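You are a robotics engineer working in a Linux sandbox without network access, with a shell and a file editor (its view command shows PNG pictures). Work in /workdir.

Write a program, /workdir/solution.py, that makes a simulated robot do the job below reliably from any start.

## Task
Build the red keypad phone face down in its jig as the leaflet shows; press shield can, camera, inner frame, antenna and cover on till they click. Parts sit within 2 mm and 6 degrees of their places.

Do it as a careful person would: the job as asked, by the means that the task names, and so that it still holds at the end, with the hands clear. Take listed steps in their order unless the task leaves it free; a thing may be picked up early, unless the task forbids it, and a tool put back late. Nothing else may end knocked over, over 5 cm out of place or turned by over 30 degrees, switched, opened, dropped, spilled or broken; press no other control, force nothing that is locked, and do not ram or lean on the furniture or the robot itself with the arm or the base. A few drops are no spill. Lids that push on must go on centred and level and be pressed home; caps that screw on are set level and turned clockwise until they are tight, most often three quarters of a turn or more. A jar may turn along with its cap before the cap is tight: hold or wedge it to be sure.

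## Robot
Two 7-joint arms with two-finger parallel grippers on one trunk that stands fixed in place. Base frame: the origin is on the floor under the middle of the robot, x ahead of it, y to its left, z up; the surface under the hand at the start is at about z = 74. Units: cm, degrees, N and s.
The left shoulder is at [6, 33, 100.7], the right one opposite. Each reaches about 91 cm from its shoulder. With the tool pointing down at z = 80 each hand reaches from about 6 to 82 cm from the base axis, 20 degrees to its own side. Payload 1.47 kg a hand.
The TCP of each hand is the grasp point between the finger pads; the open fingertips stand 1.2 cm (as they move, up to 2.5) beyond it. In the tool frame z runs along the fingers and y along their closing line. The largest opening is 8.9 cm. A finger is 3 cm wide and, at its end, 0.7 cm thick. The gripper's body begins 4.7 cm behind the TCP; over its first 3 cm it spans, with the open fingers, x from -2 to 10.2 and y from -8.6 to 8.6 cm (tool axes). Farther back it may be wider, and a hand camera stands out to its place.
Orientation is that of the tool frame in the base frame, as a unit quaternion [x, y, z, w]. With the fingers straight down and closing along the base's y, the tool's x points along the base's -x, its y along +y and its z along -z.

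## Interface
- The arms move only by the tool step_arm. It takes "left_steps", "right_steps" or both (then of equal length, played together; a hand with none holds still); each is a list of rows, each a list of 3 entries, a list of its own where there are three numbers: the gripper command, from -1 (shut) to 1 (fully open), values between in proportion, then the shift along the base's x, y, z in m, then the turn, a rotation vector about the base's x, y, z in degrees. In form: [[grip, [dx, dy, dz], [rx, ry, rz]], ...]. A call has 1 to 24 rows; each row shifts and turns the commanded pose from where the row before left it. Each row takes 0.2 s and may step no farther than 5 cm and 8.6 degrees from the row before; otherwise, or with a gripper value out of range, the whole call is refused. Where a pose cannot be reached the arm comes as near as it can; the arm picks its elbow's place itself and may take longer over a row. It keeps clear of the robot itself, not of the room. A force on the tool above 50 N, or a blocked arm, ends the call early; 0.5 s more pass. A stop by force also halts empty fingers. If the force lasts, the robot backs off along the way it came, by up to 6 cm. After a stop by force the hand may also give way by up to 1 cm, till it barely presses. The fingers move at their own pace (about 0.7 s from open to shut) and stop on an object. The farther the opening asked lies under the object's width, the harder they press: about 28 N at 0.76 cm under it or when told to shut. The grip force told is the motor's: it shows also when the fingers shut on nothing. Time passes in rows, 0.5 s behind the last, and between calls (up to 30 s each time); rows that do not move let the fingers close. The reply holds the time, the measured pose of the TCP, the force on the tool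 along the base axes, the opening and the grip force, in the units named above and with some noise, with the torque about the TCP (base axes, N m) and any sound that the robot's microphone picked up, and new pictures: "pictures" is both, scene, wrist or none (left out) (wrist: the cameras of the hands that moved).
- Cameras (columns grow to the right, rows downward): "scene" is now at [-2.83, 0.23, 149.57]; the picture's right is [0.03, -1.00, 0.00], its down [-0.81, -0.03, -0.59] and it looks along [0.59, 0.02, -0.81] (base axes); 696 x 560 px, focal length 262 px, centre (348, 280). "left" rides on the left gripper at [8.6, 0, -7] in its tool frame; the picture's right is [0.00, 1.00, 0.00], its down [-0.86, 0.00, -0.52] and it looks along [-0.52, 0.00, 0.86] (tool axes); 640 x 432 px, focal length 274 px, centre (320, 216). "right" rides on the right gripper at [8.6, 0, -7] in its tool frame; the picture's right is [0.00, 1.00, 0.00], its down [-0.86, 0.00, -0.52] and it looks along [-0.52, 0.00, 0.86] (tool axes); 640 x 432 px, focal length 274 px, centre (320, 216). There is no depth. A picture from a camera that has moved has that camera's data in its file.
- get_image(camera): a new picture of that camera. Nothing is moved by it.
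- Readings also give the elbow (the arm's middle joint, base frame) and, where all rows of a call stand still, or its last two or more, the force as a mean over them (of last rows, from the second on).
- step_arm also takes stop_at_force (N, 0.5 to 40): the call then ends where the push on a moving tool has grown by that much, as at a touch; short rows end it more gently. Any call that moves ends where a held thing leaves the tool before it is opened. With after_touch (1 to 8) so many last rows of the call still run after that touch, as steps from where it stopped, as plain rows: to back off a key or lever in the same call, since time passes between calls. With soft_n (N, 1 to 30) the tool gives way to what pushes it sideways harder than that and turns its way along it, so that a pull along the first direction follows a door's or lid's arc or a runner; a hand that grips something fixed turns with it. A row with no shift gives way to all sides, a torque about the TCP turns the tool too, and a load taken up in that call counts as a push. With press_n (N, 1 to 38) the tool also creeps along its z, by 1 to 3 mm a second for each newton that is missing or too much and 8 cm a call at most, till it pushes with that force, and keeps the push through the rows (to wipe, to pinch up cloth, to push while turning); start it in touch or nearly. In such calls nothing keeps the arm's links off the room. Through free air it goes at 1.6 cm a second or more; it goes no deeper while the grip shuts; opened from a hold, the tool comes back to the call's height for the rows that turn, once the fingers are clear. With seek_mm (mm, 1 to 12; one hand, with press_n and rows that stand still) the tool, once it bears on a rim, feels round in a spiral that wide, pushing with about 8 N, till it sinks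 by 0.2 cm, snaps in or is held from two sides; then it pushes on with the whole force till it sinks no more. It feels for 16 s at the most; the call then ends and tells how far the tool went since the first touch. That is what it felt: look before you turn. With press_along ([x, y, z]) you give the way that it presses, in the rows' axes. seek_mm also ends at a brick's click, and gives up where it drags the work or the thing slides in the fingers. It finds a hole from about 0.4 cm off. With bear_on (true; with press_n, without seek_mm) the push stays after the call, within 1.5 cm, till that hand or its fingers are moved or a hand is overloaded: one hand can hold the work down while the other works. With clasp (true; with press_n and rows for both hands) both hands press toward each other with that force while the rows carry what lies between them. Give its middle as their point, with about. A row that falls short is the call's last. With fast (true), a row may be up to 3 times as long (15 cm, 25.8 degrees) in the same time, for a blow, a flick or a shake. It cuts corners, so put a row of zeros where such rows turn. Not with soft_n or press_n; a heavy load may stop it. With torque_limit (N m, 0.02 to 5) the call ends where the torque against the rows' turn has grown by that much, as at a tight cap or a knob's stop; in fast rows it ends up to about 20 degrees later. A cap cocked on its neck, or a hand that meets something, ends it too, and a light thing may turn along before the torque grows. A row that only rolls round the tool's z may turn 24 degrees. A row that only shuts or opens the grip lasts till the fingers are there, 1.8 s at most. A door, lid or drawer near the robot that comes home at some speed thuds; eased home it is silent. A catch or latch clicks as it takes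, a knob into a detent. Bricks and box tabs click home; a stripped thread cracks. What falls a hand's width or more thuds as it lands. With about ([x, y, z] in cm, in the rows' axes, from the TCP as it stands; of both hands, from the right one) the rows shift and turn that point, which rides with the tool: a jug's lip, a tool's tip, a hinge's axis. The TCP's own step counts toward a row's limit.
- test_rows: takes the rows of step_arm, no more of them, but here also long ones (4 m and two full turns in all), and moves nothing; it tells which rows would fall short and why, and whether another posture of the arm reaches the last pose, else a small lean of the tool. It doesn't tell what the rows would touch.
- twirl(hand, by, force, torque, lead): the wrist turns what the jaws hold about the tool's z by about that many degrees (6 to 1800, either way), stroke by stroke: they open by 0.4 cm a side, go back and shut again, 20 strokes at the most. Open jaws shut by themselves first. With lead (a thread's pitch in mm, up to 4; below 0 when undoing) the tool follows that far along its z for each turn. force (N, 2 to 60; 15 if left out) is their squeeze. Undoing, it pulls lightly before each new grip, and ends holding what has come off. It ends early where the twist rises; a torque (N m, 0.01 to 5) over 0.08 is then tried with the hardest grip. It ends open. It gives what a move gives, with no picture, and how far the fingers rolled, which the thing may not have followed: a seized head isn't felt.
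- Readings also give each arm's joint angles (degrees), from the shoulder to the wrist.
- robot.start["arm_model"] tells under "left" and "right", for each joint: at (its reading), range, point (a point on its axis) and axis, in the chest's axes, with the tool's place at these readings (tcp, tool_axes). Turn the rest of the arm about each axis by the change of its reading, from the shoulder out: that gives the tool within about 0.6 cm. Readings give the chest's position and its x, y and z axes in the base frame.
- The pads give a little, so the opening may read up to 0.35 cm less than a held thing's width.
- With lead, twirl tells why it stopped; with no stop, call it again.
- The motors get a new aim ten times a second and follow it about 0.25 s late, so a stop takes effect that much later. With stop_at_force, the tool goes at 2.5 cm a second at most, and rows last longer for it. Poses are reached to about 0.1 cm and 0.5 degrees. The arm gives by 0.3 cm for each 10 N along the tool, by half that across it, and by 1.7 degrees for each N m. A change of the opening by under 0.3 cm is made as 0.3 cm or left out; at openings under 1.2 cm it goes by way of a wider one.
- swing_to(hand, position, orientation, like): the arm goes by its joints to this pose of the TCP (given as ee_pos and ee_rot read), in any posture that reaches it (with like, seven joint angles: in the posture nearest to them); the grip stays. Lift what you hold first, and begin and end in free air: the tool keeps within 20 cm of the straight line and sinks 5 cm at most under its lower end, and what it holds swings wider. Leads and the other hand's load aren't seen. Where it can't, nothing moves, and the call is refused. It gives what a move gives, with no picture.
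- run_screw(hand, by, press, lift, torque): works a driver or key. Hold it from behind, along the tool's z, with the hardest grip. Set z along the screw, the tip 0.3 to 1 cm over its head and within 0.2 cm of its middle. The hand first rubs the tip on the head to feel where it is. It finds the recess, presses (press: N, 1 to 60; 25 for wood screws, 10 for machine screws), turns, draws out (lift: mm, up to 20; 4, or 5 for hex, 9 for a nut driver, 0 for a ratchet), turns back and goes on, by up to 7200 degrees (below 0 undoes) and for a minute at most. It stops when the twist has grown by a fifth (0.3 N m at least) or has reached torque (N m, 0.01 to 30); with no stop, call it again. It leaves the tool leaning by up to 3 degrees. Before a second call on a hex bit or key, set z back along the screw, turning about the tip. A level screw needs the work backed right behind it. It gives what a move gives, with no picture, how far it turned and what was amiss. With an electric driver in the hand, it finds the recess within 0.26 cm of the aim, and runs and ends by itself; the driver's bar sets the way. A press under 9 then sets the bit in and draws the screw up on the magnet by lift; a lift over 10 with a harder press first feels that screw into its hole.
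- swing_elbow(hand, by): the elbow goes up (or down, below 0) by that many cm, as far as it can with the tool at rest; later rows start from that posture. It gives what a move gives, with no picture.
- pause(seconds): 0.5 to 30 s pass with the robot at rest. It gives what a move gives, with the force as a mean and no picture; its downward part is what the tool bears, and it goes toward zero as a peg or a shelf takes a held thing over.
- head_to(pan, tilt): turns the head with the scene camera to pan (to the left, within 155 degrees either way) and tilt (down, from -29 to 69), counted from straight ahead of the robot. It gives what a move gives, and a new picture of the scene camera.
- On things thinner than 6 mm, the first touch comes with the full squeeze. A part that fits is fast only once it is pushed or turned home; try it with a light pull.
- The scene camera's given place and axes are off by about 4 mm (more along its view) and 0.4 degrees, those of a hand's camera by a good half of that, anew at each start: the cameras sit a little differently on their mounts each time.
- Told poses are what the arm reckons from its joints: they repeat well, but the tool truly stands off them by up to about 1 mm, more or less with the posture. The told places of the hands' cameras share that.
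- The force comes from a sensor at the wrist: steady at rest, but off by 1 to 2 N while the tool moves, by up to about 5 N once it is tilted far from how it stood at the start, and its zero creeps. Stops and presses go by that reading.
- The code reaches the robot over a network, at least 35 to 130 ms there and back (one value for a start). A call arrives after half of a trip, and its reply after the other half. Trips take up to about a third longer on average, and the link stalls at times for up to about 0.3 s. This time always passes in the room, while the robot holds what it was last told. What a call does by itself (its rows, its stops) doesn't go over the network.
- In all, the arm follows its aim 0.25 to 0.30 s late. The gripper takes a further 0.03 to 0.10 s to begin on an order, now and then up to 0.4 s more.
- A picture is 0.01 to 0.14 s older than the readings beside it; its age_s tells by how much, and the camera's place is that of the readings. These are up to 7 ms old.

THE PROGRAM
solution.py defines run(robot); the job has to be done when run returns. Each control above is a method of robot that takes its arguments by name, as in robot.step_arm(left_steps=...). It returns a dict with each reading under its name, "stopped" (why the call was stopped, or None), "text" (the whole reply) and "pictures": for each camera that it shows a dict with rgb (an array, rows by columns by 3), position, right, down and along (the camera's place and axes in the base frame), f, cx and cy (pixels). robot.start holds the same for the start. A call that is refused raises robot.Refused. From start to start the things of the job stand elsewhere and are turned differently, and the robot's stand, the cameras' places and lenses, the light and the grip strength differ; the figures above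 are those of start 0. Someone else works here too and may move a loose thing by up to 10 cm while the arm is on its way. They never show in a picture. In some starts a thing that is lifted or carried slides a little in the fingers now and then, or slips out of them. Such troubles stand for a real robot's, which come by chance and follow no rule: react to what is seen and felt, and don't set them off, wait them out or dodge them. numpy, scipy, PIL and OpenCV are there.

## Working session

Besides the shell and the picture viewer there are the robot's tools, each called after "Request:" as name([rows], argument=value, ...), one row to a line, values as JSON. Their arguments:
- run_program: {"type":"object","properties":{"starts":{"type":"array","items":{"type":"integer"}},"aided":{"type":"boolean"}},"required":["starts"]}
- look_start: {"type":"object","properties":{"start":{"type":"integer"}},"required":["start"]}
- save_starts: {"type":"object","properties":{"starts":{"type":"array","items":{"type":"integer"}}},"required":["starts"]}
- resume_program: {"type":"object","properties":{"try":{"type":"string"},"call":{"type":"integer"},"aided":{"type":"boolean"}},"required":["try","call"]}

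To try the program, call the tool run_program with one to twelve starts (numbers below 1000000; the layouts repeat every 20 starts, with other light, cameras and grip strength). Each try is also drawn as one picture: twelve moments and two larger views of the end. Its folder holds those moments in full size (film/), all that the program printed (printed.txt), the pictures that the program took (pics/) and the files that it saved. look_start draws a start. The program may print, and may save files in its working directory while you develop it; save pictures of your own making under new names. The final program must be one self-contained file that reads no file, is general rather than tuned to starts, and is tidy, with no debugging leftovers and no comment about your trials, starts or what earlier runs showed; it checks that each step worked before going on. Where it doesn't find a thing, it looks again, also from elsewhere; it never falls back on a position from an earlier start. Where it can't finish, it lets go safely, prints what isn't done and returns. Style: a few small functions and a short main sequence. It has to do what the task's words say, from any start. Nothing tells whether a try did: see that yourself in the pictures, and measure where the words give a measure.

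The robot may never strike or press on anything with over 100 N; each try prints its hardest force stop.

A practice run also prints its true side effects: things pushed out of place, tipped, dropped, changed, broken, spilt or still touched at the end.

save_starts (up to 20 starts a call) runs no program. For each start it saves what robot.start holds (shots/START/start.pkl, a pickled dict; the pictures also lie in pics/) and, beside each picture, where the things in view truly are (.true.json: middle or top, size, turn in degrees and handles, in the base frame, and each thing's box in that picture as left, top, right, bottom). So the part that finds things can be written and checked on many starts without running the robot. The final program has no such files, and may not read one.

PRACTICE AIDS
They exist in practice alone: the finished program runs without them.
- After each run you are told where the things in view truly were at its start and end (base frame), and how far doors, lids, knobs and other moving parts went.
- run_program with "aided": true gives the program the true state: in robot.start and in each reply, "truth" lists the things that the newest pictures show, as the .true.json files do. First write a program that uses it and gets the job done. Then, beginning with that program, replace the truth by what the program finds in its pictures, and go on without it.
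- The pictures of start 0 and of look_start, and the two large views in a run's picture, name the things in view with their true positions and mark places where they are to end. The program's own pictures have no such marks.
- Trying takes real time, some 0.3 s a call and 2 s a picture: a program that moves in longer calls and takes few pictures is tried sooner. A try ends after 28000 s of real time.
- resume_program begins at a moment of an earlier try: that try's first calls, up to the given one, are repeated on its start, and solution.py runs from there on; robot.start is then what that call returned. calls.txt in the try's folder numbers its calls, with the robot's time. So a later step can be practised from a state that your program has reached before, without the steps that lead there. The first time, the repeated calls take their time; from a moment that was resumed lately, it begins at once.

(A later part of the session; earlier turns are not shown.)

Request:
run_program(starts=[1,2,10,12,13,18], aided=true)

```text
start 1: the program ran to its end; ended at 863 s after 589 calls; force stops 0; side effects: none; picture: runs/011_start1/film.png
truly, at the start (base frame, cm): gold earpiece middle [52.0, -19.5, 75.5], turned -90.0 degrees; small screen middle [41.0, 17.5, 75.5], turned -90.0 degrees; white keymat middle [43.0, -11.5, 75.5], turned -90.0 degrees; green main board middle [54.5, 17.5, 75.5], turned -90.0 degrees; blue vibration motor middle [59.0, -19.5, 75.6], turned -90.0 degrees; yellow sim card middle [44.5, -20.0, 75.3], turned -90.0 degrees; round loudspeaker middle [52.0, -11.5, 75.5], turned -90.0 degrees; white battery pack middle [41.0, 9.0, 75.5], turned -90.0 degrees; shield can middle [59.0, -11.5, 75.2], turned -90.0 degrees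; square camera middle [56.2, -26.7, 75.0], turned 30.0 degrees; grey inner frame middle [54.5, 9.0, 75.0], turned -90.0 degrees; orange antenna middle [59.0, -27.0, 75.5], turned -90.0 degrees; red battery cover middle [60.8, 29.0, 75.4], turned 78.0 degrees; blue job board middle [50.0, -1.0, 75.9], turned -90.0 degrees; red face shell middle [54.0, -1.0, 75.9], turned -90.0 degrees
truly, at the end (base frame, cm): yellow sim card middle [47.2, -17.5, 74.6], turned -153.0 degrees; red battery cover middle [54.1, -1.0, 76.4], turned -90.0 degrees; white usb lead middle [58.7, 60.3, 74.2]
.3] was [ 0.007  0.014 -2.135] turn [ 0.23  0.11 -0.  ]
held [0.146 0.077 0.022] turn [6.33 0.54 0.  ] 0.93
held free [0.043 0.081 0.137] turn [6.76 1.54 0.05] 0.97
base [-0.113 -0.063  0.287] turn [0.   0.   0.09] 0.70
hover [ 0.055 -0.107  0.505] turn [ 0.02 -0.35  0.99] err [ 0.055 -0.116  0.   ] turn [0.   0.   0.72]
open 2.29 [0.2, 0.4, -0.6] []
DROP [-0.011 -0.112  0.119] turn [-7.67  5.44 -0.07] 0.81 base [-0.022  0.056 -0.027] turn [-1.    0.93  0.05] 0.71
feel [ 0.063  0.051 -0.188] [0.7, -0.1, 4.1] []
rub [-0.077 -0.099 -0.178] [-1.5, -0.8, 4.5] []
RUBBED [ 0.058 -0.037  0.024] turn [ 0.34  0.83 -0.13] 0.85 base [ 0.056  0.022 -0.066] turn [-1.08  0.82  0.14] 0.80
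===== battery 1195
found [41.036  8.997 75.717] turn [ 0.    0.   -0.01] 0.99
gap 3.6 3.58 27.3 [0.6, -0.4, -0.5] was [-0.02   0.049 -1.983] turn [ 0.34 -0.11 -0.01]
held [ 0.055 -0.047  0.009] turn [-2.59 -0.49 -0.05] 0.90
held free [ 0.045 -0.045  0.022] turn [-2.6  -0.39 -0.05] 0.90
base [ 0.043 -0.012  0.153] turn [0.   0.   0.21] 0.92
hover [-0.015  0.004  0.415] turn [-0.06  0.16  1.6 ] err [0.003 0.012 0.   ] turn [0.   0.   1.45]
open 4.0 [0.5, -0.7, -0.5] []
DROP [-0.017 -0.089  0.061] turn [-0.54  2.41  1.57] 0.98 base [-0.031  0.062  0.101] turn [-0.02  0.53 -0.25] 0.78
feel [ 0.098 -0.064  0.147] [-0.8, -0.3, 4.1] []
rub [-0.102 -0.074 -0.043] [-0.8, -0.5, 4.3] []
RUBBED [-0.06  -0.053 -0.066] turn [-0.59 -0.52  0.2 ] 0.96 base [-0.021  0.027  0.073] turn [ 0.55  0.39 -0.36] 0.84
===== cover 1284
found [60.793 28.971 76.018] turn [  0.     0.   168.03] 0.99
gap 5.6 5.58 27.8 [-0.2, -0.4, 0.7] was [-0.012  0.033 -1.442] turn [ 0.22  0.14 -0.03]
held [ 0.045 -0.064 -0.009] turn [ 0.2  -0.73  0.13] 0.98
held free [ 0.046 -0.064 -0.01 ] turn [ 0.2  -0.74  0.13] 0.98
base [ 0.04  -0.018  0.101] turn [0.   0.   0.04] 0.96
down []
hover [-0.038  0.06   0.228] turn [-0.04 -0.14 -0.03] err [0. 0. 0.] turn [0. 0. 0.]
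open 5.99 [0.3, -0.6, -0.1] []
DROP [-0.014  0.067 -0.008] turn [ 0.08 -0.1   0.  ] 0.89 base [0. 0. 0.] turn [ 0.  0. -0.] 0.00
feel [ 0.051 -0.018 -0.061] [-0.8, 0.2, 4.6] []
rub [-0.019  0.042 -0.061] [-0.4, 0.5, 3.4] []
RUBBED [-0.    -0.004 -0.016] turn [-0.05 -0.23 -0.09] 0.98 base [0. 0. 0.] turn [ 0.  0. -0.] 0.00
feel [ 0.061 -0.068 -0.061]
press 12 [ 0.101 -0.088 -0.091] [-2.5, 1.3, 12.2] []
press 20 [ 0.121 -0.058 -0.181] [-6.5, 3.8, 19.7] ['heard: snap']
up []
PRESSED [ 0.027 -0.013 -0.108] turn [-0.03 -0.11 -0.11] 0.93 base [0. 0. 0.] turn [ 0.  0. -0.] 0.00

start 2: the program ran to its end; ended at 906 s after 602 calls; force stops 0; side effects: none; picture: runs/011_start2/film.png
truly, at the start (base frame, cm): gold earpiece middle [47.0, -24.5, 75.5], turned -90.0 degrees; small screen middle [36.0, 12.5, 75.5], turned -90.0 degrees; white keymat middle [38.0, -16.5, 75.5], turned -90.0 degrees; green main board middle [49.5, 12.5, 75.5], turned -90.0 degrees; blue vibration motor middle [54.0, -24.5, 75.6], turned -90.0 degrees; yellow sim card middle [39.5, -25.0, 75.3], turned -90.0 degrees; round loudspeaker middle [47.0, -16.5, 75.5], turned -90.0 degrees; white battery pack middle [36.0, 4.0, 75.5], turned -90.0 degrees; shield can middle [54.0, -16.5, 75.2], turned -90.0 degrees; square camera middle [33.7, -8.9, 75.0], turned -37.0 degrees; grey inner frame middle [49.5, 4.0, 75.0], turned -90.0 degrees; orange antenna middle [54.0, -32.0, 75.5], turned -90.0 degrees; red battery cover middle [46.4, 26.0, 75.4], turned 180.0 degrees; red face shell middle [49.0, -6.0, 75.9], turned -90.0 degrees; blue job board middle [45.0, -6.0, 75.9], turned -90.0 degrees; keypad phone leaflet middle [73.6, 4.4, 87.3], turned -88.0 degrees
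truly, at the end (base frame, cm): red battery cover middle [49.0, -6.0, 76.6], turned -89.0 degrees; white usb lead middle [53.7, 55.3, 74.2]
0.43  0.  ] 0.94
held free [-0.055 -0.003  0.082] turn [-2.83  0.21 -0.02] 0.96
base [0.039 0.03  0.063] turn [0. 0. 0.] 0.93
hover [0.08  0.013 0.43 ] turn [ 0.08 -0.13  1.9 ] err [0.082 0.017 0.   ] turn [0.   0.   1.84]
open 2.27 [-0.2, 0.1, 0.3] []
DROP [ 0.09  0.08 -0.08] turn [ 0.03  0.13 -0.05] 0.91 base [-0.032 -0.018  0.029] turn [-0.3  -0.11  0.05] 0.84
feel [ 0.076 -0.011 -0.019] [-1.0, -1.0, 4.1] []
rub [-0.154 -0.061 -0.029] [-1.3, -0.5, 3.6] []
RUBBED [ 0.087 -0.004 -0.043] turn [-0.13  0.34 -0.12] 0.91 base [-0.043 -0.009  0.06 ] turn [-0.19 -0.    0.13] 0.81
===== battery 1151
found [36.079  4.033 75.777] turn [0.  0.  0.1] 0.99
gap 3.61 3.58 27.1 [-0.2, 0.7, 0.2] was [-0.014 -0.025 -1.973] turn [ 0.34 -0.23 -0.36]
held [-0.009  0.045  0.018] turn [ 1.14 -0.34  0.3 ] 0.88
held free [-0.025  0.046  0.04 ] turn [ 1.18 -0.18  0.31] 0.88
base [ 0.029 -0.006  0.049] turn [ 0.    0.   -0.02] 0.93
hover [ 0.045 -0.1    0.391] turn [-0.   -0.1   1.77] err [ 0.011 -0.074  0.   ] turn [0.   0.   1.64]
open 4.0 [-0.2, 0.4, 0.4] []
DROP [ 0.04  -0.192  0.074] turn [-5.01 -1.32  1.89] 0.94 base [-0.012  0.039  0.067] turn [ 0.59  0.48 -0.26] 0.79
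feel [0.033 0.042 0.116] [-0.4, 1.4, 4.8] []
rub [-0.077 -0.118  0.106] [-1.0, -0.1, 3.1] []
RUBBED [ 0.195 -0.103 -0.374] turn [-6.27 -4.15  0.16] 0.46 base [-0.01   0.006  0.066] turn [ 0.51  0.41 -0.29] 0.72
===== cover 1235
found [46.415 26.058 76.094] turn [ -0.    -0.   -90.11] 0.98
gap 5.6 5.58 27.3 [-1.0, 0.6, 3.4] was [ 0.006  0.01  -1.436] turn [   0.51    0.25 -179.79]
held [ 0.035  0.024 -0.02 ] turn [ 0.28 -0.09 -0.31] 0.89
held free [ 0.035  0.024 -0.023] turn [ 0.28 -0.08 -0.31] 0.89
base [ 0.005 -0.031 -0.02 ] turn [ 0.    0.   -0.05] 0.82
down []
hover [ 0.006 -0.074  0.209] turn [-0.11 -0.11  0.04] err [0. 0. 0.] turn [0. 0. 0.]
open 5.99 [-0.1, 0.3, 0.2] []
DROP [ 0.022 -0.012  0.181] turn [-1.86 -0.09  0.29] 0.99 base [-0.  0.  0.] turn [ 0.  0. -0.] 0.00
feel [ 0.108 -0.033  0.125] [-0.3, 0.7, 3.5] []
rub [-0.052 -0.093  0.095] [0.3, 0.0, 2.9] []
RUBBED [-0.003  0.022  0.178] turn [-1.89 -0.15 -0.05] 0.98 base [-0.  0.  0.] turn [ 0.  0. -0.] 0.00
feel [ 0.088 -0.033  0.115]
press 12 [ 0.158 -0.073  0.065] [-2.4, 2.2, 11.7] []
press 20 [ 0.178 -0.083  0.025] [-6.3, 5.6, 20.4] []
press 28 [ 0.188 -0.083  0.015] [-9.8, 8.5, 27.9] []
press 35 [ 0.188 -0.093 -0.005] [-13.1, 10.9, 35.0] []
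up []
PRESSED [0.017 0.017 0.194] turn [-1.85 -0.08  0.61] 0.96 base [-0.  0.  0.] turn [ 0.  0. -0.] 0.00

start 10: the program ran to its end; ended at 509 s after 342 calls; force stops 1, the hardest at 50 N; side effects: none; picture: runs/011_start10/film.png
truly, at the start (base frame, cm): gold earpiece middle [42.0, -24.5, 75.5], turned -90.0 degrees; small screen middle [31.0, 12.5, 75.5], turned -90.0 degrees; white keymat middle [33.0, -16.5, 75.5], turned -90.0 degrees; green main board middle [44.5, 12.5, 75.5], turned -90.0 degrees; blue vibration motor middle [49.0, -24.5, 75.6], turned -90.0 degrees; yellow sim card middle [34.5, -25.0, 75.3], turned -90.0 degrees; round loudspeaker middle [42.0, -16.5, 75.5], turned -90.0 degrees; white battery pack middle [31.0, 4.0, 75.5], turned -90.0 degrees; shield can middle [49.0, -16.5, 75.2], turned -90.0 degrees; square camera middle [30.3, -26.4, 75.0], turned -162.0 degrees; grey inner frame middle [44.5, 4.0, 75.0], turned -90.0 degrees; orange antenna middle [49.0, -32.0, 75.5], turned -90.0 degrees; red battery cover middle [35.1, 21.2, 75.4], turned 81.0 degrees; red face shell middle [44.0, -6.0, 75.9], turned -90.0 degrees; blue job board middle [40.0, -6.0, 75.9], turned -90.0 degrees; keypad phone leaflet middle [70.6, 1.1, 87.3], turned -92.0 degrees
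truly, at the end (base frame, cm): green main board middle [44.0, -6.0, 76.0], turned -90.0 degrees; blue vibration motor middle [49.0, -24.5, 75.6], turned -90.0 degrees; yellow sim card middle [44.9, -6.1, 76.0], turned -90.0 degrees; round loudspeaker middle [42.0, -16.5, 75.5], turned -90.0 degrees; white battery pack middle [31.0, 4.0, 75.5], turned -90.0 degrees; shield can middle [40.2, -6.0, 76.1], turned -90.0 degrees; square camera middle [48.1, -6.0, 76.4], turned 180.0 degrees; grey inner frame middle [44.5, 4.0, 75.0], turned -90.0 degrees; orange antenna middle [49.0, -32.0, 75.5], turned -90.0 degrees; red battery cover middle [35.1, 21.2, 75.4], turned 81.0 degrees; white usb lead middle [48.7, 55.3, 74.2]; white wide usb plug middle [46.6, 64.7, 74.4], turned 0.0 degrees; blue job board middle [40.0, -6.0, 75.9], turned -90.0 degrees
t 50 N']
PRESSED [ 0.006 -0.001 -0.009] turn [-0.61  0.06 -0.04] 0.99 base [ 0.054 -0.052  0.001] turn [ 0.43  0.36 -0.15] 0.95
===== camera 601
found [ 30.558 -26.396  75.168] turn [ 0.    0.   17.75] 0.81
gap 1.2 1.185 20.2 [0.3, 0.2, 0.1] was [-0.011  0.01  -2.062] turn [ 0.34 -0.05 -0.08]
held [0.023 0.051 0.   ] turn [-0.04 -1.8  -0.3 ] 0.50
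held free [ 0.122  0.118 -0.153] turn [-0.87 -8.23 -0.31] 0.50
base [ 0.034 -0.047  0.054] turn [ 0.    0.   -0.01] 0.85
hover [0.032 0.114 0.188] turn [-0.07  0.21 -1.7 ] err [0.068 0.092 0.   ] turn [ 0.    0.   -1.72]
open 1.6 [0.6, 0.0, 0.2] ['stops so far: 1, the hardest at 50 N']
DROP [0.066 0.009 0.149] turn [1.72 8.63 1.87] 0.76 base [ 0.008 -0.007  0.058] turn [0.71 0.28 0.12] 0.87
feel [ 0.083 -0.006  0.049] [-0.6, -0.4, 3.9] ['stops so far: 1, the hardest at 50 N']
rub [-0.077 -0.036  0.049] [-0.6, -0.9, 4.1] ['stops so far: 1, the hardest at 50 N']
RUBBED [0.082 0.021 0.043] turn [-0.15 -0.3  -0.47] 0.83 base [-0.016 -0.003  0.033] turn [0.95 0.14 0.07] 0.88
feel [0.103 0.004 0.059]
press 12 [0.133 0.014 0.019] [-2.6, -1.2, 12.7] ['stops so far: 1, the hardest at 50 N']
press 20 [ 0.123  0.044 -0.091] [-6.2, -2.0, 19.9] ['heard: snap', 'stops so far: 1, the hardest at 50 N']
up ['stops so far: 1, the hardest at 50 N']
PRESSED [ 0.12   0.025 -0.053] turn [-0.27 10.28 -0.67] 0.71 base [-0.02  -0.004  0.05 ] turn [ 0.82 -0.08  0.06] 0.86
===== sim card 700
found [ 34.682 -25.071  75.415] turn [0.   0.   0.02] 0.93
gap 2.49 2.5 27.5 [0.1, 0.4, 0.0] was [ 0.006  0.033 -2.025] turn [ 0.11 -0.11  0.14]
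held [-0.007 -0.095  0.001] turn [-1.57 -1.37 -0.31] 0.88
held free [-0.103 -0.091  0.102] turn [-1.92 -0.96 -0.74] 0.87
base [ 0.014 -0.066  0.065] turn [0.  0.  0.1] 0.82
hover [-0.115  0.115  0.684] turn [ 0.37  0.13 -0.68] err [-0.099  0.105  0.   ] turn [ 0.    0.   -0.69]
open 2.89 [0.3, 0.3, -0.1] ['stops so far: 1, the hardest at 50 N']
DROP [-0.02   0.093  0.078] turn [ 3.34 -1.03 -0.88] 0.93 base [-0.005  0.026  0.023] turn [ 0.44  0.36 -0.04] 0.90
feel [0.023 0.072 0.048] [-0.7, -0.2, 3.7] ['stops so far: 1, the hardest at 50 N']
rub [-0.077 -0.048 -0.082] [-1.2, -0.7, 4.9] ['stops so far: 1, the hardest at 50 N']
RUBBED [ 0.011 -0.035  0.009] turn [-0.85 -0.31 -0.18] 0.93 base [0.036 0.017 0.027] turn [ 0.39  0.29 -0.01] 0.93
===== motor 779
found [ 49.227 -24.657  75.861] turn [0.   0.   2.27] 0.94
gap 0.76 1.5 0.0 [0.1, 0.1, -0.2] was [  8.167 -13.993  -6.584] turn [-0.12 -0.23 16.4 ]
NOT GRIPPED

start 12: the program ran to its end; ended at 658 s after 450 calls; force stops 1, the hardest at 50 N; side effects: none; picture: runs/011_start12/film.png
truly, at the start (base frame, cm): gold earpiece middle [42.0, -24.5, 75.5], turned -90.0 degrees; small screen middle [31.0, 12.5, 75.5], turned -90.0 degrees; white keymat middle [33.0, -16.5, 75.5], turned -90.0 degrees; green main board middle [44.5, 12.5, 75.5], turned -90.0 degrees; blue vibration motor middle [49.0, -24.5, 75.6], turned -90.0 degrees; yellow sim card middle [34.5, -25.0, 75.3], turned -90.0 degrees; round loudspeaker middle [42.0, -16.5, 75.5], turned -90.0 degrees; white battery pack middle [31.0, 4.0, 75.5], turned -90.0 degrees; shield can middle [49.0, -16.5, 75.2], turned -90.0 degrees; square camera middle [31.3, -28.1, 75.0], turned 76.0 degrees; grey inner frame middle [44.5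, 4.0, 75.0], turned -90.0 degrees; orange antenna middle [49.0, -32.0, 75.5], turned -90.0 degrees; red battery cover middle [39.1, 24.9, 75.4], turned -141.0 degrees; red face shell middle [44.0, -6.0, 75.9], turned -90.0 degrees; blue job board middle [40.0, -6.0, 75.9], turned -90.0 degrees; keypad phone leaflet middle [70.7, -11.7, 87.3], turned -90.0 degrees
truly, at the end (base frame, cm): green main board middle [44.0, -6.0, 76.0], turned -90.0 degrees; blue vibration motor middle [47.5, -10.7, 74.9], turned 15.0 degrees; yellow sim card middle [44.7, -6.0, 76.0], turned -90.0 degrees; round loudspeaker middle [42.0, -16.5, 75.5], turned -90.0 degrees; white battery pack middle [31.0, 4.0, 75.5], turned -90.0 degrees; shield can middle [49.2, -16.4, 75.2], turned -90.0 degrees; square camera middle [47.8, -7.5, 76.6], turned 90.0 degrees; grey inner frame middle [43.8, -5.9, 76.7], turned -89.0 degrees; orange antenna middle [49.1, -32.0, 75.5], turned -90.0 degrees; red battery cover middle [39.1, 24.9, 75.4], turned -141.0 degrees; white usb lead middle [48.7, 55.3, 74.2]; white wide usb plug middle [46.6, 64.8, 74.4], turned 0.0 degrees; blue job board middle [40.0, -6.0, 75.9], turned -90.0 degrees
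7
found [ 48.979 -24.426  76.011] turn [ 0.    0.   -0.13] 0.82
gap 1.52 1.5 20.7 [-0.4, -0.7, 0.0] was [-0.634  0.024 -2.099] turn [ 0.    0.   90.35]
held [-0.1   -0.012  0.004] turn [1.8  3.13 0.57] 0.74
held free [-0.105  0.107  0.14 ] turn [2.79 3.63 0.31] 0.73
base [ 0.05  -0.065  0.049] turn [ 0.    0.   -0.13] 0.81
hover [-0.026 -0.069  0.069] turn [-0.03  0.24  1.39] err [ 0.025 -0.045  0.   ] turn [0.   0.   1.35]
open 1.89 [-0.1, -0.6, -0.2] ['stops so far: 1, the hardest at 50 N']
DROP [-1.049 -0.379  1.353] turn [ 1.45 -9.77 -4.92] 0.26 base [-0.123  0.033  0.11 ] turn [-0.01 -0.19  0.17] 0.81
feel [-0.004  0.105  0.424] [-0.8, 0.3, 4.4] ['stops so far: 1, the hardest at 50 N']
rub [-0.004 -0.055  0.364] [-0.6, -0.7, 4.3] ['stops so far: 1, the hardest at 50 N']
RUBBED [-0.173 -0.127 -0.014] turn [-2.04 -3.42 -0.32] 0.34 base [-0.018  0.113  0.03 ] turn [-0.53 -0.08  0.24] 0.83
===== inner frame 862
found [44.49   4.038 75.077] turn [0.   0.   0.08] 0.99
gap 5.08 5.1 25.2 [-0.3, 0.8, 2.8] was [-0.015 -0.04  -1.933] turn [-0.23  0.46  0.08]
held [-0.035  0.057 -0.038] turn [ 0.16 -0.11  0.09] 0.87
held free [-0.033  0.057 -0.046] turn [ 0.14 -0.14  0.09] 0.87
base [ 0.017 -0.038  0.102] turn [0.   0.   0.01] 0.88
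down ['stops so far: 1, the hardest at 50 N', 'stopped in row 6 (left hand): the force on the tool changed ']
hover [-0.117 -0.002  0.655] turn [-0.07  0.01 -0.06] err [0. 0. 0.] turn [0. 0. 0.]
open 5.53 [0.0, 0.2, 0.2] ['stops so far: 1, the hardest at 50 N']
DROP [-0.111  0.077  0.362] turn [-2.67 -3.02  0.84] 0.89 base [0. 0. 0.] turn [ 0.  0. -0.] 0.00
feel [0.112 0.011 0.316] [-0.8, 1.1, 4.0] ['stops so far: 1, the hardest at 50 N']
rub [-0.138 -0.009  0.316] [-1.0, 0.4, 3.8] ['stops so far: 1, the hardest at 50 N']
RUBBED [-0.236  0.088  0.373] turn [-4.28 -2.33  0.56] 0.85 base [0. 0. 0.] turn [ 0.  0. -0.] 0.00
feel [ 0.072 -0.029  0.326]
press 12 [ 0.112 -0.049  0.296] [-3.0, 2.5, 11.7] ['stops so far: 1, the hardest at 50 N']
press 20 [ 0.122 -0.049  0.276] [-6.5, 5.2, 19.8] ['stops so far: 1, the hardest at 50 N']
press 28 [ 0.142 -0.059  0.266] [-10.1, 7.9, 27.7] ['stops so far: 1, the hardest at 50 N']
press 35 [ 0.162 -0.069  0.266] [-12.8, 9.9, 34.0] ['stops so far: 1, the hardest at 50 N']
up ['stops so far: 1, the hardest at 50 N']
PRESSED [-0.198  0.146  0.336] turn [-4.45 -2.42  0.58] 0.86 base [0. 0. 0.] turn [ 0.  0. -0.] 0.00
===== antenna 1020
found [ 48.995 -31.95   75.729] turn [ 0.   0.  -0.2] 0.57
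NOT FOUND

start 13: the program ran to its end; ended at 873 s after 576 calls; force stops 0; side effects: none; picture: runs/011_start13/film.png
truly, at the start (base frame, cm): gold earpiece middle [47.0, -19.5, 75.5], turned -90.0 degrees; small screen middle [36.0, 17.5, 75.5], turned -90.0 degrees; white keymat middle [38.0, -11.5, 75.5], turned -90.0 degrees; green main board middle [49.5, 17.5, 75.5], turned -90.0 degrees; blue vibration motor middle [54.0, -19.5, 75.6], turned -90.0 degrees; yellow sim card middle [39.5, -20.0, 75.3], turned -90.0 degrees; round loudspeaker middle [47.0, -11.5, 75.5], turned -90.0 degrees; white battery pack middle [36.0, 9.0, 75.5], turned -90.0 degrees; shield can middle [54.0, -11.5, 75.2], turned -90.0 degrees; square camera middle [60.4, -26.1, 75.0], turned 168.0 degrees; grey inner frame middle [49.5, 9.0, 75.0], turned -90.0 degrees; orange antenna middle [54.0, -27.0, 75.5], turned -90.0 degrees; red battery cover middle [46.8, 28.8, 75.4], turned 50.0 degrees; blue job board middle [45.0, -1.0, 75.9], turned -90.0 degrees; red face shell middle [49.0, -1.0, 75.9], turned -90.0 degrees
truly, at the end (base frame, cm): red battery cover middle [49.0, -1.0, 76.6], turned -90.0 degrees; white usb lead middle [53.7, 60.3, 74.2]
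 [2.78 0.14 0.  ] 0.94
held free [-0.031  0.009  0.086] turn [3.01 0.79 0.02] 0.96
base [0.006 0.013 0.211] turn [ 0.    0.   -0.04] 0.87
hover [-0.076 -0.104  0.473] turn [-0.32  0.14  0.08] err [-0.074 -0.086  0.   ] turn [ 0.    0.   -0.06]
open 2.27 [-0.4, 0.1, -0.2] []
DROP [-0.041 -0.064  0.112] turn [-5.16  6.9  -0.13] 0.84 base [-0.027 -0.     0.023] turn [-0.39  0.01  0.15] 0.81
feel [ 0.039  0.041 -0.084] [-0.9, 0.1, 4.4] []
rub [-0.111 -0.039 -0.074] [-2.2, -1.8, 5.4] []
RUBBED [ 0.052 -0.022  0.023] turn [-0.5   1.09 -0.25] 0.93 base [0.04  0.015 0.031] turn [-0.31 -0.07  0.25] 0.77
===== battery 1249
found [36.039  9.048 75.796] turn [ 0.    0.   -0.08] 0.97
gap 3.58 3.58 28.0 [-0.2, -0.2, -0.3] was [ 0.039  0.024 -1.994] turn [-0.11 -0.   -0.08]
held [-0.026  0.005 -0.001] turn [-0.72 -0.3  -0.03] 0.88
held free [-0.025  0.005 -0.003] turn [-0.72 -0.32 -0.03] 0.88
base [ 0.009 -0.028  0.178] turn [0.   0.   0.15] 0.83
hover [-0.029 -0.105  0.379] turn [ 0.09 -0.2   1.46] err [-0.042 -0.117  0.   ] turn [0.   0.   1.62]
open 4.0 [-0.2, -0.2, -0.2] []
DROP [-0.029 -0.211  0.037] turn [-4.04 -0.88  0.6 ] 0.81 base [-0.011  0.03   0.071] turn [-0.06  0.31 -0.35] 0.74
feel [ 0.063 -0.006  0.103] [0.1, 0.5, 3.3] []
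rub [ 0.033 -0.096  0.083] [-0.4, -1.3, 3.4] []
RUBBED [-0.047 -0.394  0.111] turn [-4.74 -0.52  0.26] 0.80 base [-0.017  0.047  0.017] turn [ 0.17 -0.09 -0.26] 0.84
===== cover 1360
found [46.84  28.833 76.075] turn [  0.     0.   140.17] 0.99
gap 5.6 5.58 27.4 [-0.4, 0.0, -0.3] was [ 0.016  0.006 -1.465] turn [ 0.14  0.29 -0.1 ]
held [0.004 0.021 0.01 ] turn [-0.33 -0.43  0.  ] 0.97
held free [0.004 0.021 0.011] turn [-0.33 -0.43 -0.  ] 0.97
base [-0.009  0.016  0.116] turn [0.   0.   0.07] 0.80
down []
hover [-0.016 -0.051  0.3  ] turn [ 0.26 -0.26  0.17] err [0. 0. 0.] turn [0. 0. 0.]
open 6.02 [-0.1, -0.4, -0.1] []
DROP [0.073 0.047 0.088] turn [-3.23 -0.24  0.4 ] 0.99 base [ 0. -0.  0.] turn [0. 0. 0.] 0.00
feel [0.051 0.02  0.036] [-1.3, 0.9, 4.2] []
rub [-0.059  0.     0.046] [0.0, -0.6, 2.5] []
RUBBED [0.043 0.011 0.08 ] turn [-3.26 -0.33  0.07] 0.98 base [ 0. -0.  0.] turn [0. 0. 0.] 0.00
feel [ 0.101 -0.05   0.036]
press 12 [ 0.181 -0.06  -0.024] [-2.0, 1.9, 11.8] []
press 20 [ 0.211 -0.05  -0.064] [-4.1, 4.3, 19.3] []
press 28 [ 0.211 -0.04  -0.084] [-7.6, 6.6, 26.9] []
press 35 [ 0.221 -0.05  -0.094] [-10.9, 9.2, 34.5] []
up []
PRESSED [0.034 0.    0.086] turn [-3.18 -0.3   0.1 ] 0.98 base [ 0. -0.  0.] turn [0. 0. 0.] 0.00

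start 18: the program ran to its end; ended at 913 s after 603 calls; force stops 0; side effects: none; picture: runs/011_start18/film.png
truly, at the start (base frame, cm): gold earpiece middle [42.0, -19.5, 75.5], turned -90.0 degrees; small screen middle [31.0, 17.5, 75.5], turned -90.0 degrees; white keymat middle [33.0, -11.5, 75.5], turned -90.0 degrees; green main board middle [44.5, 17.5, 75.5], turned -90.0 degrees; blue vibration motor middle [49.0, -19.5, 75.6], turned -90.0 degrees; yellow sim card middle [34.5, -20.0, 75.3], turned -90.0 degrees; round loudspeaker middle [42.0, -11.5, 75.5], turned -90.0 degrees; white battery pack middle [31.0, 9.0, 75.5], turned -90.0 degrees; shield can middle [49.0, -11.5, 75.2], turned -90.0 degrees; square camera middle [39.7, -15.6, 75.0], turned -101.0 degrees; grey inner frame middle [44.5, 9.0, 75.0], turned -90.0 degrees; orange antenna middle [49.0, -27.0, 75.5], turned -90.0 degrees; red battery cover middle [41.8, 30.1, 75.4], turned -72.0 degrees; red face shell middle [44.0, -1.0, 75.9], turned -90.0 degrees; blue job board middle [40.0, -1.0, 75.9], turned -90.0 degrees; keypad phone leaflet middle [70.5, 4.0, 87.3], turned -95.0 degrees
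truly, at the end (base frame, cm): red battery cover middle [44.0, -1.0, 76.4], turned -90.0 degrees; white usb lead middle [48.7, 60.3, 74.2]
 0.  ]
held [ 0.029 -0.032  0.003] turn [-2.11  0.42 -0.  ] 0.84
held free [-0.026 -0.033  0.062] turn [-2.47  0.89 -0.01] 0.85
base [-0.018  0.025  0.034] turn [ 0.    0.   -0.01] 0.75
hover [0.049 0.073 0.39 ] turn [-0.27 -0.15 -0.47] err [0.044 0.112 0.   ] turn [ 0.    0.   -0.51]
open 2.29 [0.3, -0.1, 0.1] []
DROP [0.075 0.02  0.022] turn [7.25 1.74 0.29] 0.74 base [-0.067  0.013  0.149] turn [ 0.02  0.35 -0.27] 0.70
feel [0.077 0.035 0.028] [-0.7, -0.9, 4.4] []
rub [-0.093 -0.015 -0.102] [-1.5, -0.9, 3.9] []
RUBBED [ 0.036 -0.092  0.105] turn [-0.05  1.27  0.28] 0.71 base [-0.013  0.048  0.044] turn [-0.47 -0.34 -0.28] 0.75
===== battery 1208
found [30.958  8.996 75.808] turn [ 0.    0.   -0.09] 0.72
gap 3.6 3.58 20.6 [-0.7, 0.3, 0.8] was [-0.05  -0.017 -2.012] turn [-0.34 -0.34  0.02]
held [0.015 0.019 0.005] turn [-1.31 -0.6  -0.03] 0.76
held free [0.01  0.019 0.011] turn [-1.32 -0.55 -0.03] 0.76
base [ 0.    -0.016  0.045] turn [ 0.    0.   -0.09] 0.72
hover [-0.07   0.005  0.411] turn [-0.16 -0.03  0.37] err [-0.078  0.029  0.   ] turn [0.   0.   0.58]
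open 4.0 [-0.5, 0.2, 0.7] []
DROP [-0.042 -0.044 -0.04 ] turn [-1.16 -0.82  0.21] 0.71 base [-0.023  0.064  0.117] turn [ 0.98  0.2  -0.15] 0.69
feel [ 0.057  0.061 -0.033] [-0.9, 0.7, 3.4] []
rub [-0.093 -0.109 -0.033] [-0.4, -0.7, 3.7] []
RUBBED [-0.086  0.023 -0.042] turn [-0.76 -1.08  0.39] 0.69 base [-0.039  0.016  0.152] turn [ 0.86  0.35 -0.33] 0.65
===== cover 1303
found [41.757 30.102 76.089] turn [ 0.    0.   17.48] 0.72
gap 5.6 5.58 22.4 [-0.5, 0.4, 0.7] was [-0.015 -0.034 -1.461] turn [-0.32  0.17  0.23]
held [-0.03   0.053  0.016] turn [-0.31 -0.35 -0.12] 0.96
held free [-0.032  0.053  0.022] turn [-0.29 -0.34 -0.11] 0.96
base [-0.017 -0.052  0.046] turn [ 0.    0.   -0.03] 0.94
down ['stopped in row 5 (left hand): the force on the tool changed ']
hover [ 0.063 -0.072  0.75 ] turn [-0.17 -0.3  -0.14] err [0. 0. 0.] turn [0. 0. 0.]
open 5.92 [-0.6, 0.6, 0.7] []
DROP [0.014 0.068 0.073] turn [-0.04 -0.74  0.27] 0.64 base [0. 0. 0.] turn [0. 0. 0.] 0.00
feel [ 0.035 -0.113  0.015] [-0.4, 1.0, 4.6] []
rub [-0.055  0.017  0.015] [-1.3, 0.9, 3.9] []
RUBBED [ 0.04  -0.001  0.095] turn [-0.02 -0.55  0.31] 0.58 base [0. 0. 0.] turn [0. 0. 0.] 0.00
feel [ 0.025 -0.093  0.015]
press 12 [ 0.055 -0.113 -0.025] [-4.2, 2.9, 13.1] []
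press 20 [ 0.035 -0.083 -0.155] [-7.0, 4.9, 19.9] ['heard: snap']
up []
PRESSED [-0.056  0.002 -0.043] turn [ 0.19 -1.09  0.49] 0.41 base [0. 0. 0.] turn [0. 0. 0.] 0.00
```

```bash
cd /workdir; cat > sm.py <<'E'
import sys,re,glob
pat=sys.argv[2] if len(sys.argv)>2 else '.'
for f in sorted(glob.glob('/workdir/runs/%s*/printed.txt'%sys.argv[1])):
    print('#',f.split('/')[-2])
    for l in open(f):
        if re.search(pat,l):
            l=re.sub(r"'stops so far[^']*'",'',l.rstrip()); l=re.sub(r'(\d\.\d\d)\d+',r'\1',l); l=re.sub(r'\s+',' ',l).replace('[ ','[').replace(' ]',']').replace(' turn ','t').replace(' []','').replace('0.','.')
            print(l[:170])
E
python sm.py 011 '^cal|^touch'; python sm.py 011_start1/ '^=|^held \[|^base|^hover|^DROP|^rub|^RUBB|snap|PRESSED|NOT|^down|^feel' 2>/dev/null; python sm.py 011_start1 '^=|^held \[|^base|^hover|^DROP|^rub|^RUBB|snap|PRESSED|NOT|^down' | head -100
```

```text
# 011_start1
cal [54.10 -.92 75.22]t[. . -.61] .64 mount [.30 .16 .22]t[1.13 -.98 .08]
touch 4.55 [-1.3, -.9, 4.3] dz .19 floor 75.41
touch 4.55 [.4, -.8, 4.3] dz .18 floor 75.40
touch .0 [-1.4, -1.3, 4.2] dz .14 floor 75.36
cal [53.97 -1.01 75.85]t[. . .09] .85 mount [.05 -.08 -.04]t[-.5 -.06 .01]
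touch 4.61 [-.8, -.3, 4.2] dz -.55 floor 75.30
touch 4.64 [-1.1, -.5, 4.7] dz -.53 floor 75.31
touch .0 [.1, .6, 4.1] dz -.58 floor 75.27
# 011_start10
cal [44.19 -6.04 75.27]t[. . -.17] .89 mount [-.09 .01 .07]t[-.12 -.31 -.1]
touch 4.6 [-.7, -.4, 4.4] dz .10 floor 75.38
touch 4.6 [-1.0, -.6, 3.8] dz .07 floor 75.35
touch .0 [-.8, -.4, 4.2] dz .05 floor 75.33
cal [44.03 -6.00 75.50]t[. . -.11] .83 mount [.07 .06 .05]t[.09 -.16 .03]
touch 4.6 [-1.4, -.2, 4.3] dz -.16 floor 75.34
touch 4.64 [-1.7, 1.0, 4.8] dz -.14 floor 75.35
touch .0 [-1.3, .3, 4.4] dz -.19 floor 75.31
# 011_start12
cal [43.95 -5.96 75.47]t[. . -.01] .82 mount [.01 -.16 .04]t[-.28 .03 .33]
touch 4.64 [-.8, -1.2, 3.9] dz -.11 floor 75.36
touch 4.64 [-.4, .4, 4.3] dz -.11 floor 75.36
touch .0 [-1.1, -1.3, 3.8] dz -.15 floor 75.32
cal [43.99 -5.96 75.60]t[. . .11] .86 mount [.11 .16 .12]t[-.34 -.23 -.4]
touch 4.56 [.4, -.8, 3.4] dz -.24 floor 75.35
touch 4.64 [-1.6, 1.0, 4.5] dz -.23 floor 75.36
touch .0 [-1.4, 1.3, 4.1] dz -.28 floor 75.32
# 011_start13
cal [48.90 -.96 75.01]t[. . -.05] .85 mount [-.14 -.20 -.07]t[-.04 .05 .35]
touch 4.61 [-1.5, -.9, 3.9] dz .30 floor 75.31
touch 4.61 [-1.9, -1.0, 5.1] dz .34 floor 75.35
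touch .0 [-.1, -1.2, 4.9] dz .29 floor 75.30
cal [49.04 -.94 75.57]t[. . .] .85 mount [.15 -.17 -.01]t[-.07 -.19 -.17]
touch 4.61 [-1.3, -.4, 3.9] dz -.16 floor 75.40
touch 4.61 [-1.8, .9, 4.0] dz -.17 floor 75.39
touch .0 [-1.4, 1.1, 4.3] dz -.21 floor 75.36
# 011_start18
cal [44.06 -.96 75.20]t[. . .13] .81 mount [-.18 -.04 .00]t[-.66 .38 -.04]
touch 4.61 [-2.2, -.9, 4.5] dz .24 floor 75.45
touch 4.61 [-.9, -.7, 3.8] dz .25 floor 75.46
touch .0 [-1.4, -1.7, 4.2] dz .19 floor 75.40
cal [44.00 -.99 75.37]t[. . -.06] .75 mount [.25 -.12 -.09]t[-.08 -.21 -.]
touch 4.61 [-1.1, -.8, 5.1] dz -.02 floor 75.34
touch 4.61 [-1.8, 1.4, 5.1] dz -.01 floor 75.35
touch .0 [-1.1, .9, 3.7] dz -.08 floor 75.29
# 011_start2
cal [48.97 -6.02 75.09]t[. . .04] .87 mount [-.01 -.09 -.03]t[-.32 .2 .26]
touch 4.59 [-1.1, -1.5, 4.5] dz .24 floor 75.34
touch 4.59 [-.8, -1.6, 4.4] dz .25 floor 75.35
touch .0 [-1.2, -1.7, 6.1] dz .24 floor 75.34
cal [49.05 -5.94 75.36]t[. . .14] .87 mount [.12 -.11 -.03]t[-.14 -.12 -.07]
touch 4.65 [-1.2, .9, 4.8] dz .02 floor 75.38
touch 4.68 [-1.3, 1.2, 4.1] dz .03 floor 75.40
touch .0 [-.7, 1.0, 3.7] dz -.01 floor 75.35
# 011_start1
===== keymat 122
held [.02 .07 .04]t[-.11 .62 -.31] .97
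base [-.04 -.02 .09]t[. . -.44] .54
hover [.03 -.09 .70]t[-.12 .05 1.8] err [.05 -.08 .]t[. . 1.77]
DROP [-.01 -.08 .10]t[-2.53 -.22 1.12] .86 base [-.07 .00 .03]t[-.4 1.37 .38] .83
rub [-.02 -.00 -.19] [-2.6, -1.4, 4.8]
RUBBED [.02 -.05 .01]t[-.31 -.25 -.04] .82 base [-.07 .00 .04]t[-.43 1.33 .39] .83
===== screen 202
held [-.02 .02 .00]t[.39 -1.7 -.21] .99
base [-.01 .04 -.00]t[. . -.06] .88
hover [-.07 -.05 .59]t[.09 .25 1.38] err [-.06 -.05 .]t[. . 1.5]
DROP [-.05 -.02 .15]t[-.92 2.99 1.38] .95 base [.00 -.02 .03]t[.17 .02 .01] .83
rub [-.01 -.01 -.02] [1.1, .0, 3.8]
RUBBED [-.04 -.03 .02]t[-.39 -.05 -.01] .95 base [.00 -.03 .02]t[.24 .02 -.01] .83
===== earpiece 297
held [.20 .12 .00]t[-1.83 .56 -.56] .98
base [-.03 .02 .06]t[. . .25] .58
hover [-.01 -.13 .52]t[.23 -.02 1.15] err [-.02 -.12 .]t[. . 1.34]
DROP [-.16 -.23 .20]t[.23 -.71 3.19] .77 base [-.06 .05 .20]t[-1.34 1.1 -.12] .65
rub [-.09 -.03 -.09] [-2.1, -.5, 4.6]
RUBBED [-.02 .00 .03]t[-1.16 -1.13 -.09] .95 base [-.06 .04 .18]t[-1.24 1.15 -.16] .62
===== main board 380
held [-.03 -.04 -.01]t[-1.96 -.04 .15] .89
base [.00 -.01 .04]t[. . .] .68
down
hover [-.00 .01 .56]t[.1 .07 .31] err [. . .]t[. . .]
DROP [-.04 -.01 .02]t[-.38 .01 .31] .87 base [.01 .01 -.00]t[-.17 -.05 .08] .92
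rub [-.08 -.01 -.26] [.7, -1.0, 3.1]
RUBBED [-.04 -.02 .03]t[-.36 .39 -.14] .85 base [.03 -.00 -.03]t[-.14 -.4 .14] .95
===== shield can 475
held [.22 .11 .02]t[8.88 .38 -.55] .95
base [-.15 -.08 .22]t[. . -.01] .68
hover [-.02 -.09 .59]t[.16 .34 .19] err [.01 -.07 .]t[. . .19]
DROP [-.28 -.26 .08]t[1.58 -4.03 -1.3] .88 base [.00 .01 -.06]t[.26 1.44 .06] .91
rub [-.08 -.08 -.10] [-.9, -.6, 5.4]
RUBBED [-.39 -.33 .10]t[1.86 -4.94 -1.19] .83 base [.10 . -.10]t[-.08 1.43 -.01] .89
PRESSED [-.46 -.36 .13]t[2.16 -4.43 -2.34] .82 base [.14 .11 -.12]t[.71 .62 -.13] .85
===== camera 613
held [.11 .18 -.00]t[.95 -4.91 -.34] .60
base [-.08 .10 .32]t[. . -.12] .68
hover [.07 .09 .25]t[.14 -.35 .31] err [.07 .09 .]t[. . .33]
DROP [.04 .01 .11]t[.7 -.37 1.15] .83 base [.01 .01 -.02]t[.37 .61 .22] .75
rub [-.04 .01 -.19] [-2.2, .0, 4.2]
RUBBED [.08 -.00 .08]t[.22 -.61 -1.01] .85 base [.03 .01 -.05]t[.39 .6 .16] .76
press 20 [.02 .15 -.38] [-5.7, -3.9, 19.4] ['heard: snap']
PRESSED [.09 .03 .01]t[-.61 1.65 -1.43] .68 base [-.03 -.04 .02]t[.17 1.37 .12] .67
===== sim card 706
held [.20 -.04 .00]t[-.05 -1.41 -.14] .11
base [-.00 .03 .09]t[. . -.36] .53
hover [-.10 -.03 .60]t[.18 .42 1.56] err [-.10 -.06 .]t[. . 1.64]
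DROP [-.09 .03 .02]t[-1.27 .13 -.16] .64 base [-.09 -.03 .18]t[-.18 1.3 .37] .75
rub [-.11 -.10 -.20] [-.7, -.7, 4.6]
RUBBED [-.08 .01 .00]t[-.4 .51 .54] .63 base [-.07 -.03 .18]t[.5 1.26 .44] .77
===== motor 765
held [.17 -.08 .00]t[-2.58 -3.23 -.92] .93
base [.08 .08 .27]t[. . .24] .76
hover [-.03 .01 .24]t[-.03 -.09 1.66] err [-.06 -. .]t[. . 1.68]
DROP [-.07 .13 .2]t[2.06 -1.94 1.17] .88 base [-.16 -.05 .03]t[-.45 1.21 -.19] .70
rub [-.04 -.1 -.04] [-.6, -1.4, 6.1]
RUBBED [-.03 -.00 .04]t[1.12 7.86 -1.22] .83 base [-.15 -.04 .04]t[-.36 1.26 -.12] .66
===== inner frame 830
held [-.01 .00 .02]t[.11 -.16 .31] .90
base [.03 .02 .08]t[. . .08] .87
down
hover [.05 -.01 .48]t[-.12 -.27 -.16] err [. . .]t[. . .]
DROP [-.05 .01 .10]t[.19 . -.32] .94 base [. . .]t[. . .] .00
rub [.01 -.00 .02] [-.9, 1.0, 4.8]
RUBBED [-.06 .00 .12]t[.04 .29 -.21] .88 base [. . .]t[. . .] .00
press 28 [.05 -.07 -.03] [-13.2, 8.7, 28.6] ['heard: snap']
PRESSED [-.05 .02 .10]t[.09 -.03 -.23] .95 base [. . .]t[. . .] .00
===== antenna 968
held [.18 .09 .00]t[.55 -.31 -.37] .94
base [-.13 .01 .37]t[. . .86] .64
hover [.10 .02 .37]t[-.49 -.09 -.69] err [.07 .04 .]t[. . -.68]
DROP [-.01 .00 .25]t[-9.42 -3.97 -6.45] .87 base [.09 .00 .08]t[-.27 1.49 -.42] .77
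rub [.01 .02 -.25] [-1.2, -.8, 4.5]
RUBBED [.01 -.06 .18]t[-2.15 -4.86 -1.31] .86 base [.01 .06 .10]t[-.53 1.15 -.65] .83
press 20 [.06 .04 -.41] [-4.5, -5.8, 2.7] ['heard: snap']
PRESSED [.03 -.04 .01]t[-1.44 -4.02 -1.49] .82 base [-.00 .04 .10]t[-.61 1.4 -.5] .78
===== loudspeaker 1112
held [.14 .07 .02]t[6.33 .54 .] .93
base [-.11 -.06 .28]t[. . .09] .70
hover [.05 -.10 .50]t[.02 -.35 .99] err [.05 -.11 .]t[. . .72]
DROP [-.01 -.11 .11]t[-7.67 5.44 -.07] .81 base [-.02 .05 -.02]t[-1. .93 .05] .71
rub [-.07 -.09 -.17] [-1.5, -.8, 4.5]
RUBBED [.05 -.03 .02]t[.34 .83 -.13] .85 base [.05 .02 -.06]t[-1.08 .82 .14] .80
===== battery 1195
held [.05 -.04 .00]t[-2.59 -.49 -.05] .90
base [.04 -.01 .15]t[. . .21] .92
hover [-.01 .00 .41]t[-.06 .16 1.6] err [.00 .01 .]t[. . 1.45]
DROP [-.01 -.08 .06]t[-.54 2.41 1.57] .98 base [-.03 .06 .10]t[-.02 .53 -.25] .78
rub [-.10 -.07 -.04] [-.8, -.5, 4.3]
RUBBED [-.06 -.05 -.06]t[-.59 -.52 .2] .96 base [-.02 .02 .07]t[.55 .39 -.36] .84
===== cover 1284
held [.04 -.06 -.00]t[.2 -.73 .13] .98
base [.04 -.01 .10]t[. . .04] .96
down
hover [-.03 .06 .22]t[-.04 -.14 -.03] err [. . .]t[. . .]
DROP [-.01 .06 -.00]t[.08 -.1 .] .89 base [. . .]t[. . -.] .00Traceback (most recent call last):
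  File "/workdir/sm.py", line 8, in <module>
    print(l[:170])
    ~~~~~^^^^^^^^^
BrokenPipeError: [Errno 32] Broken pipe
```

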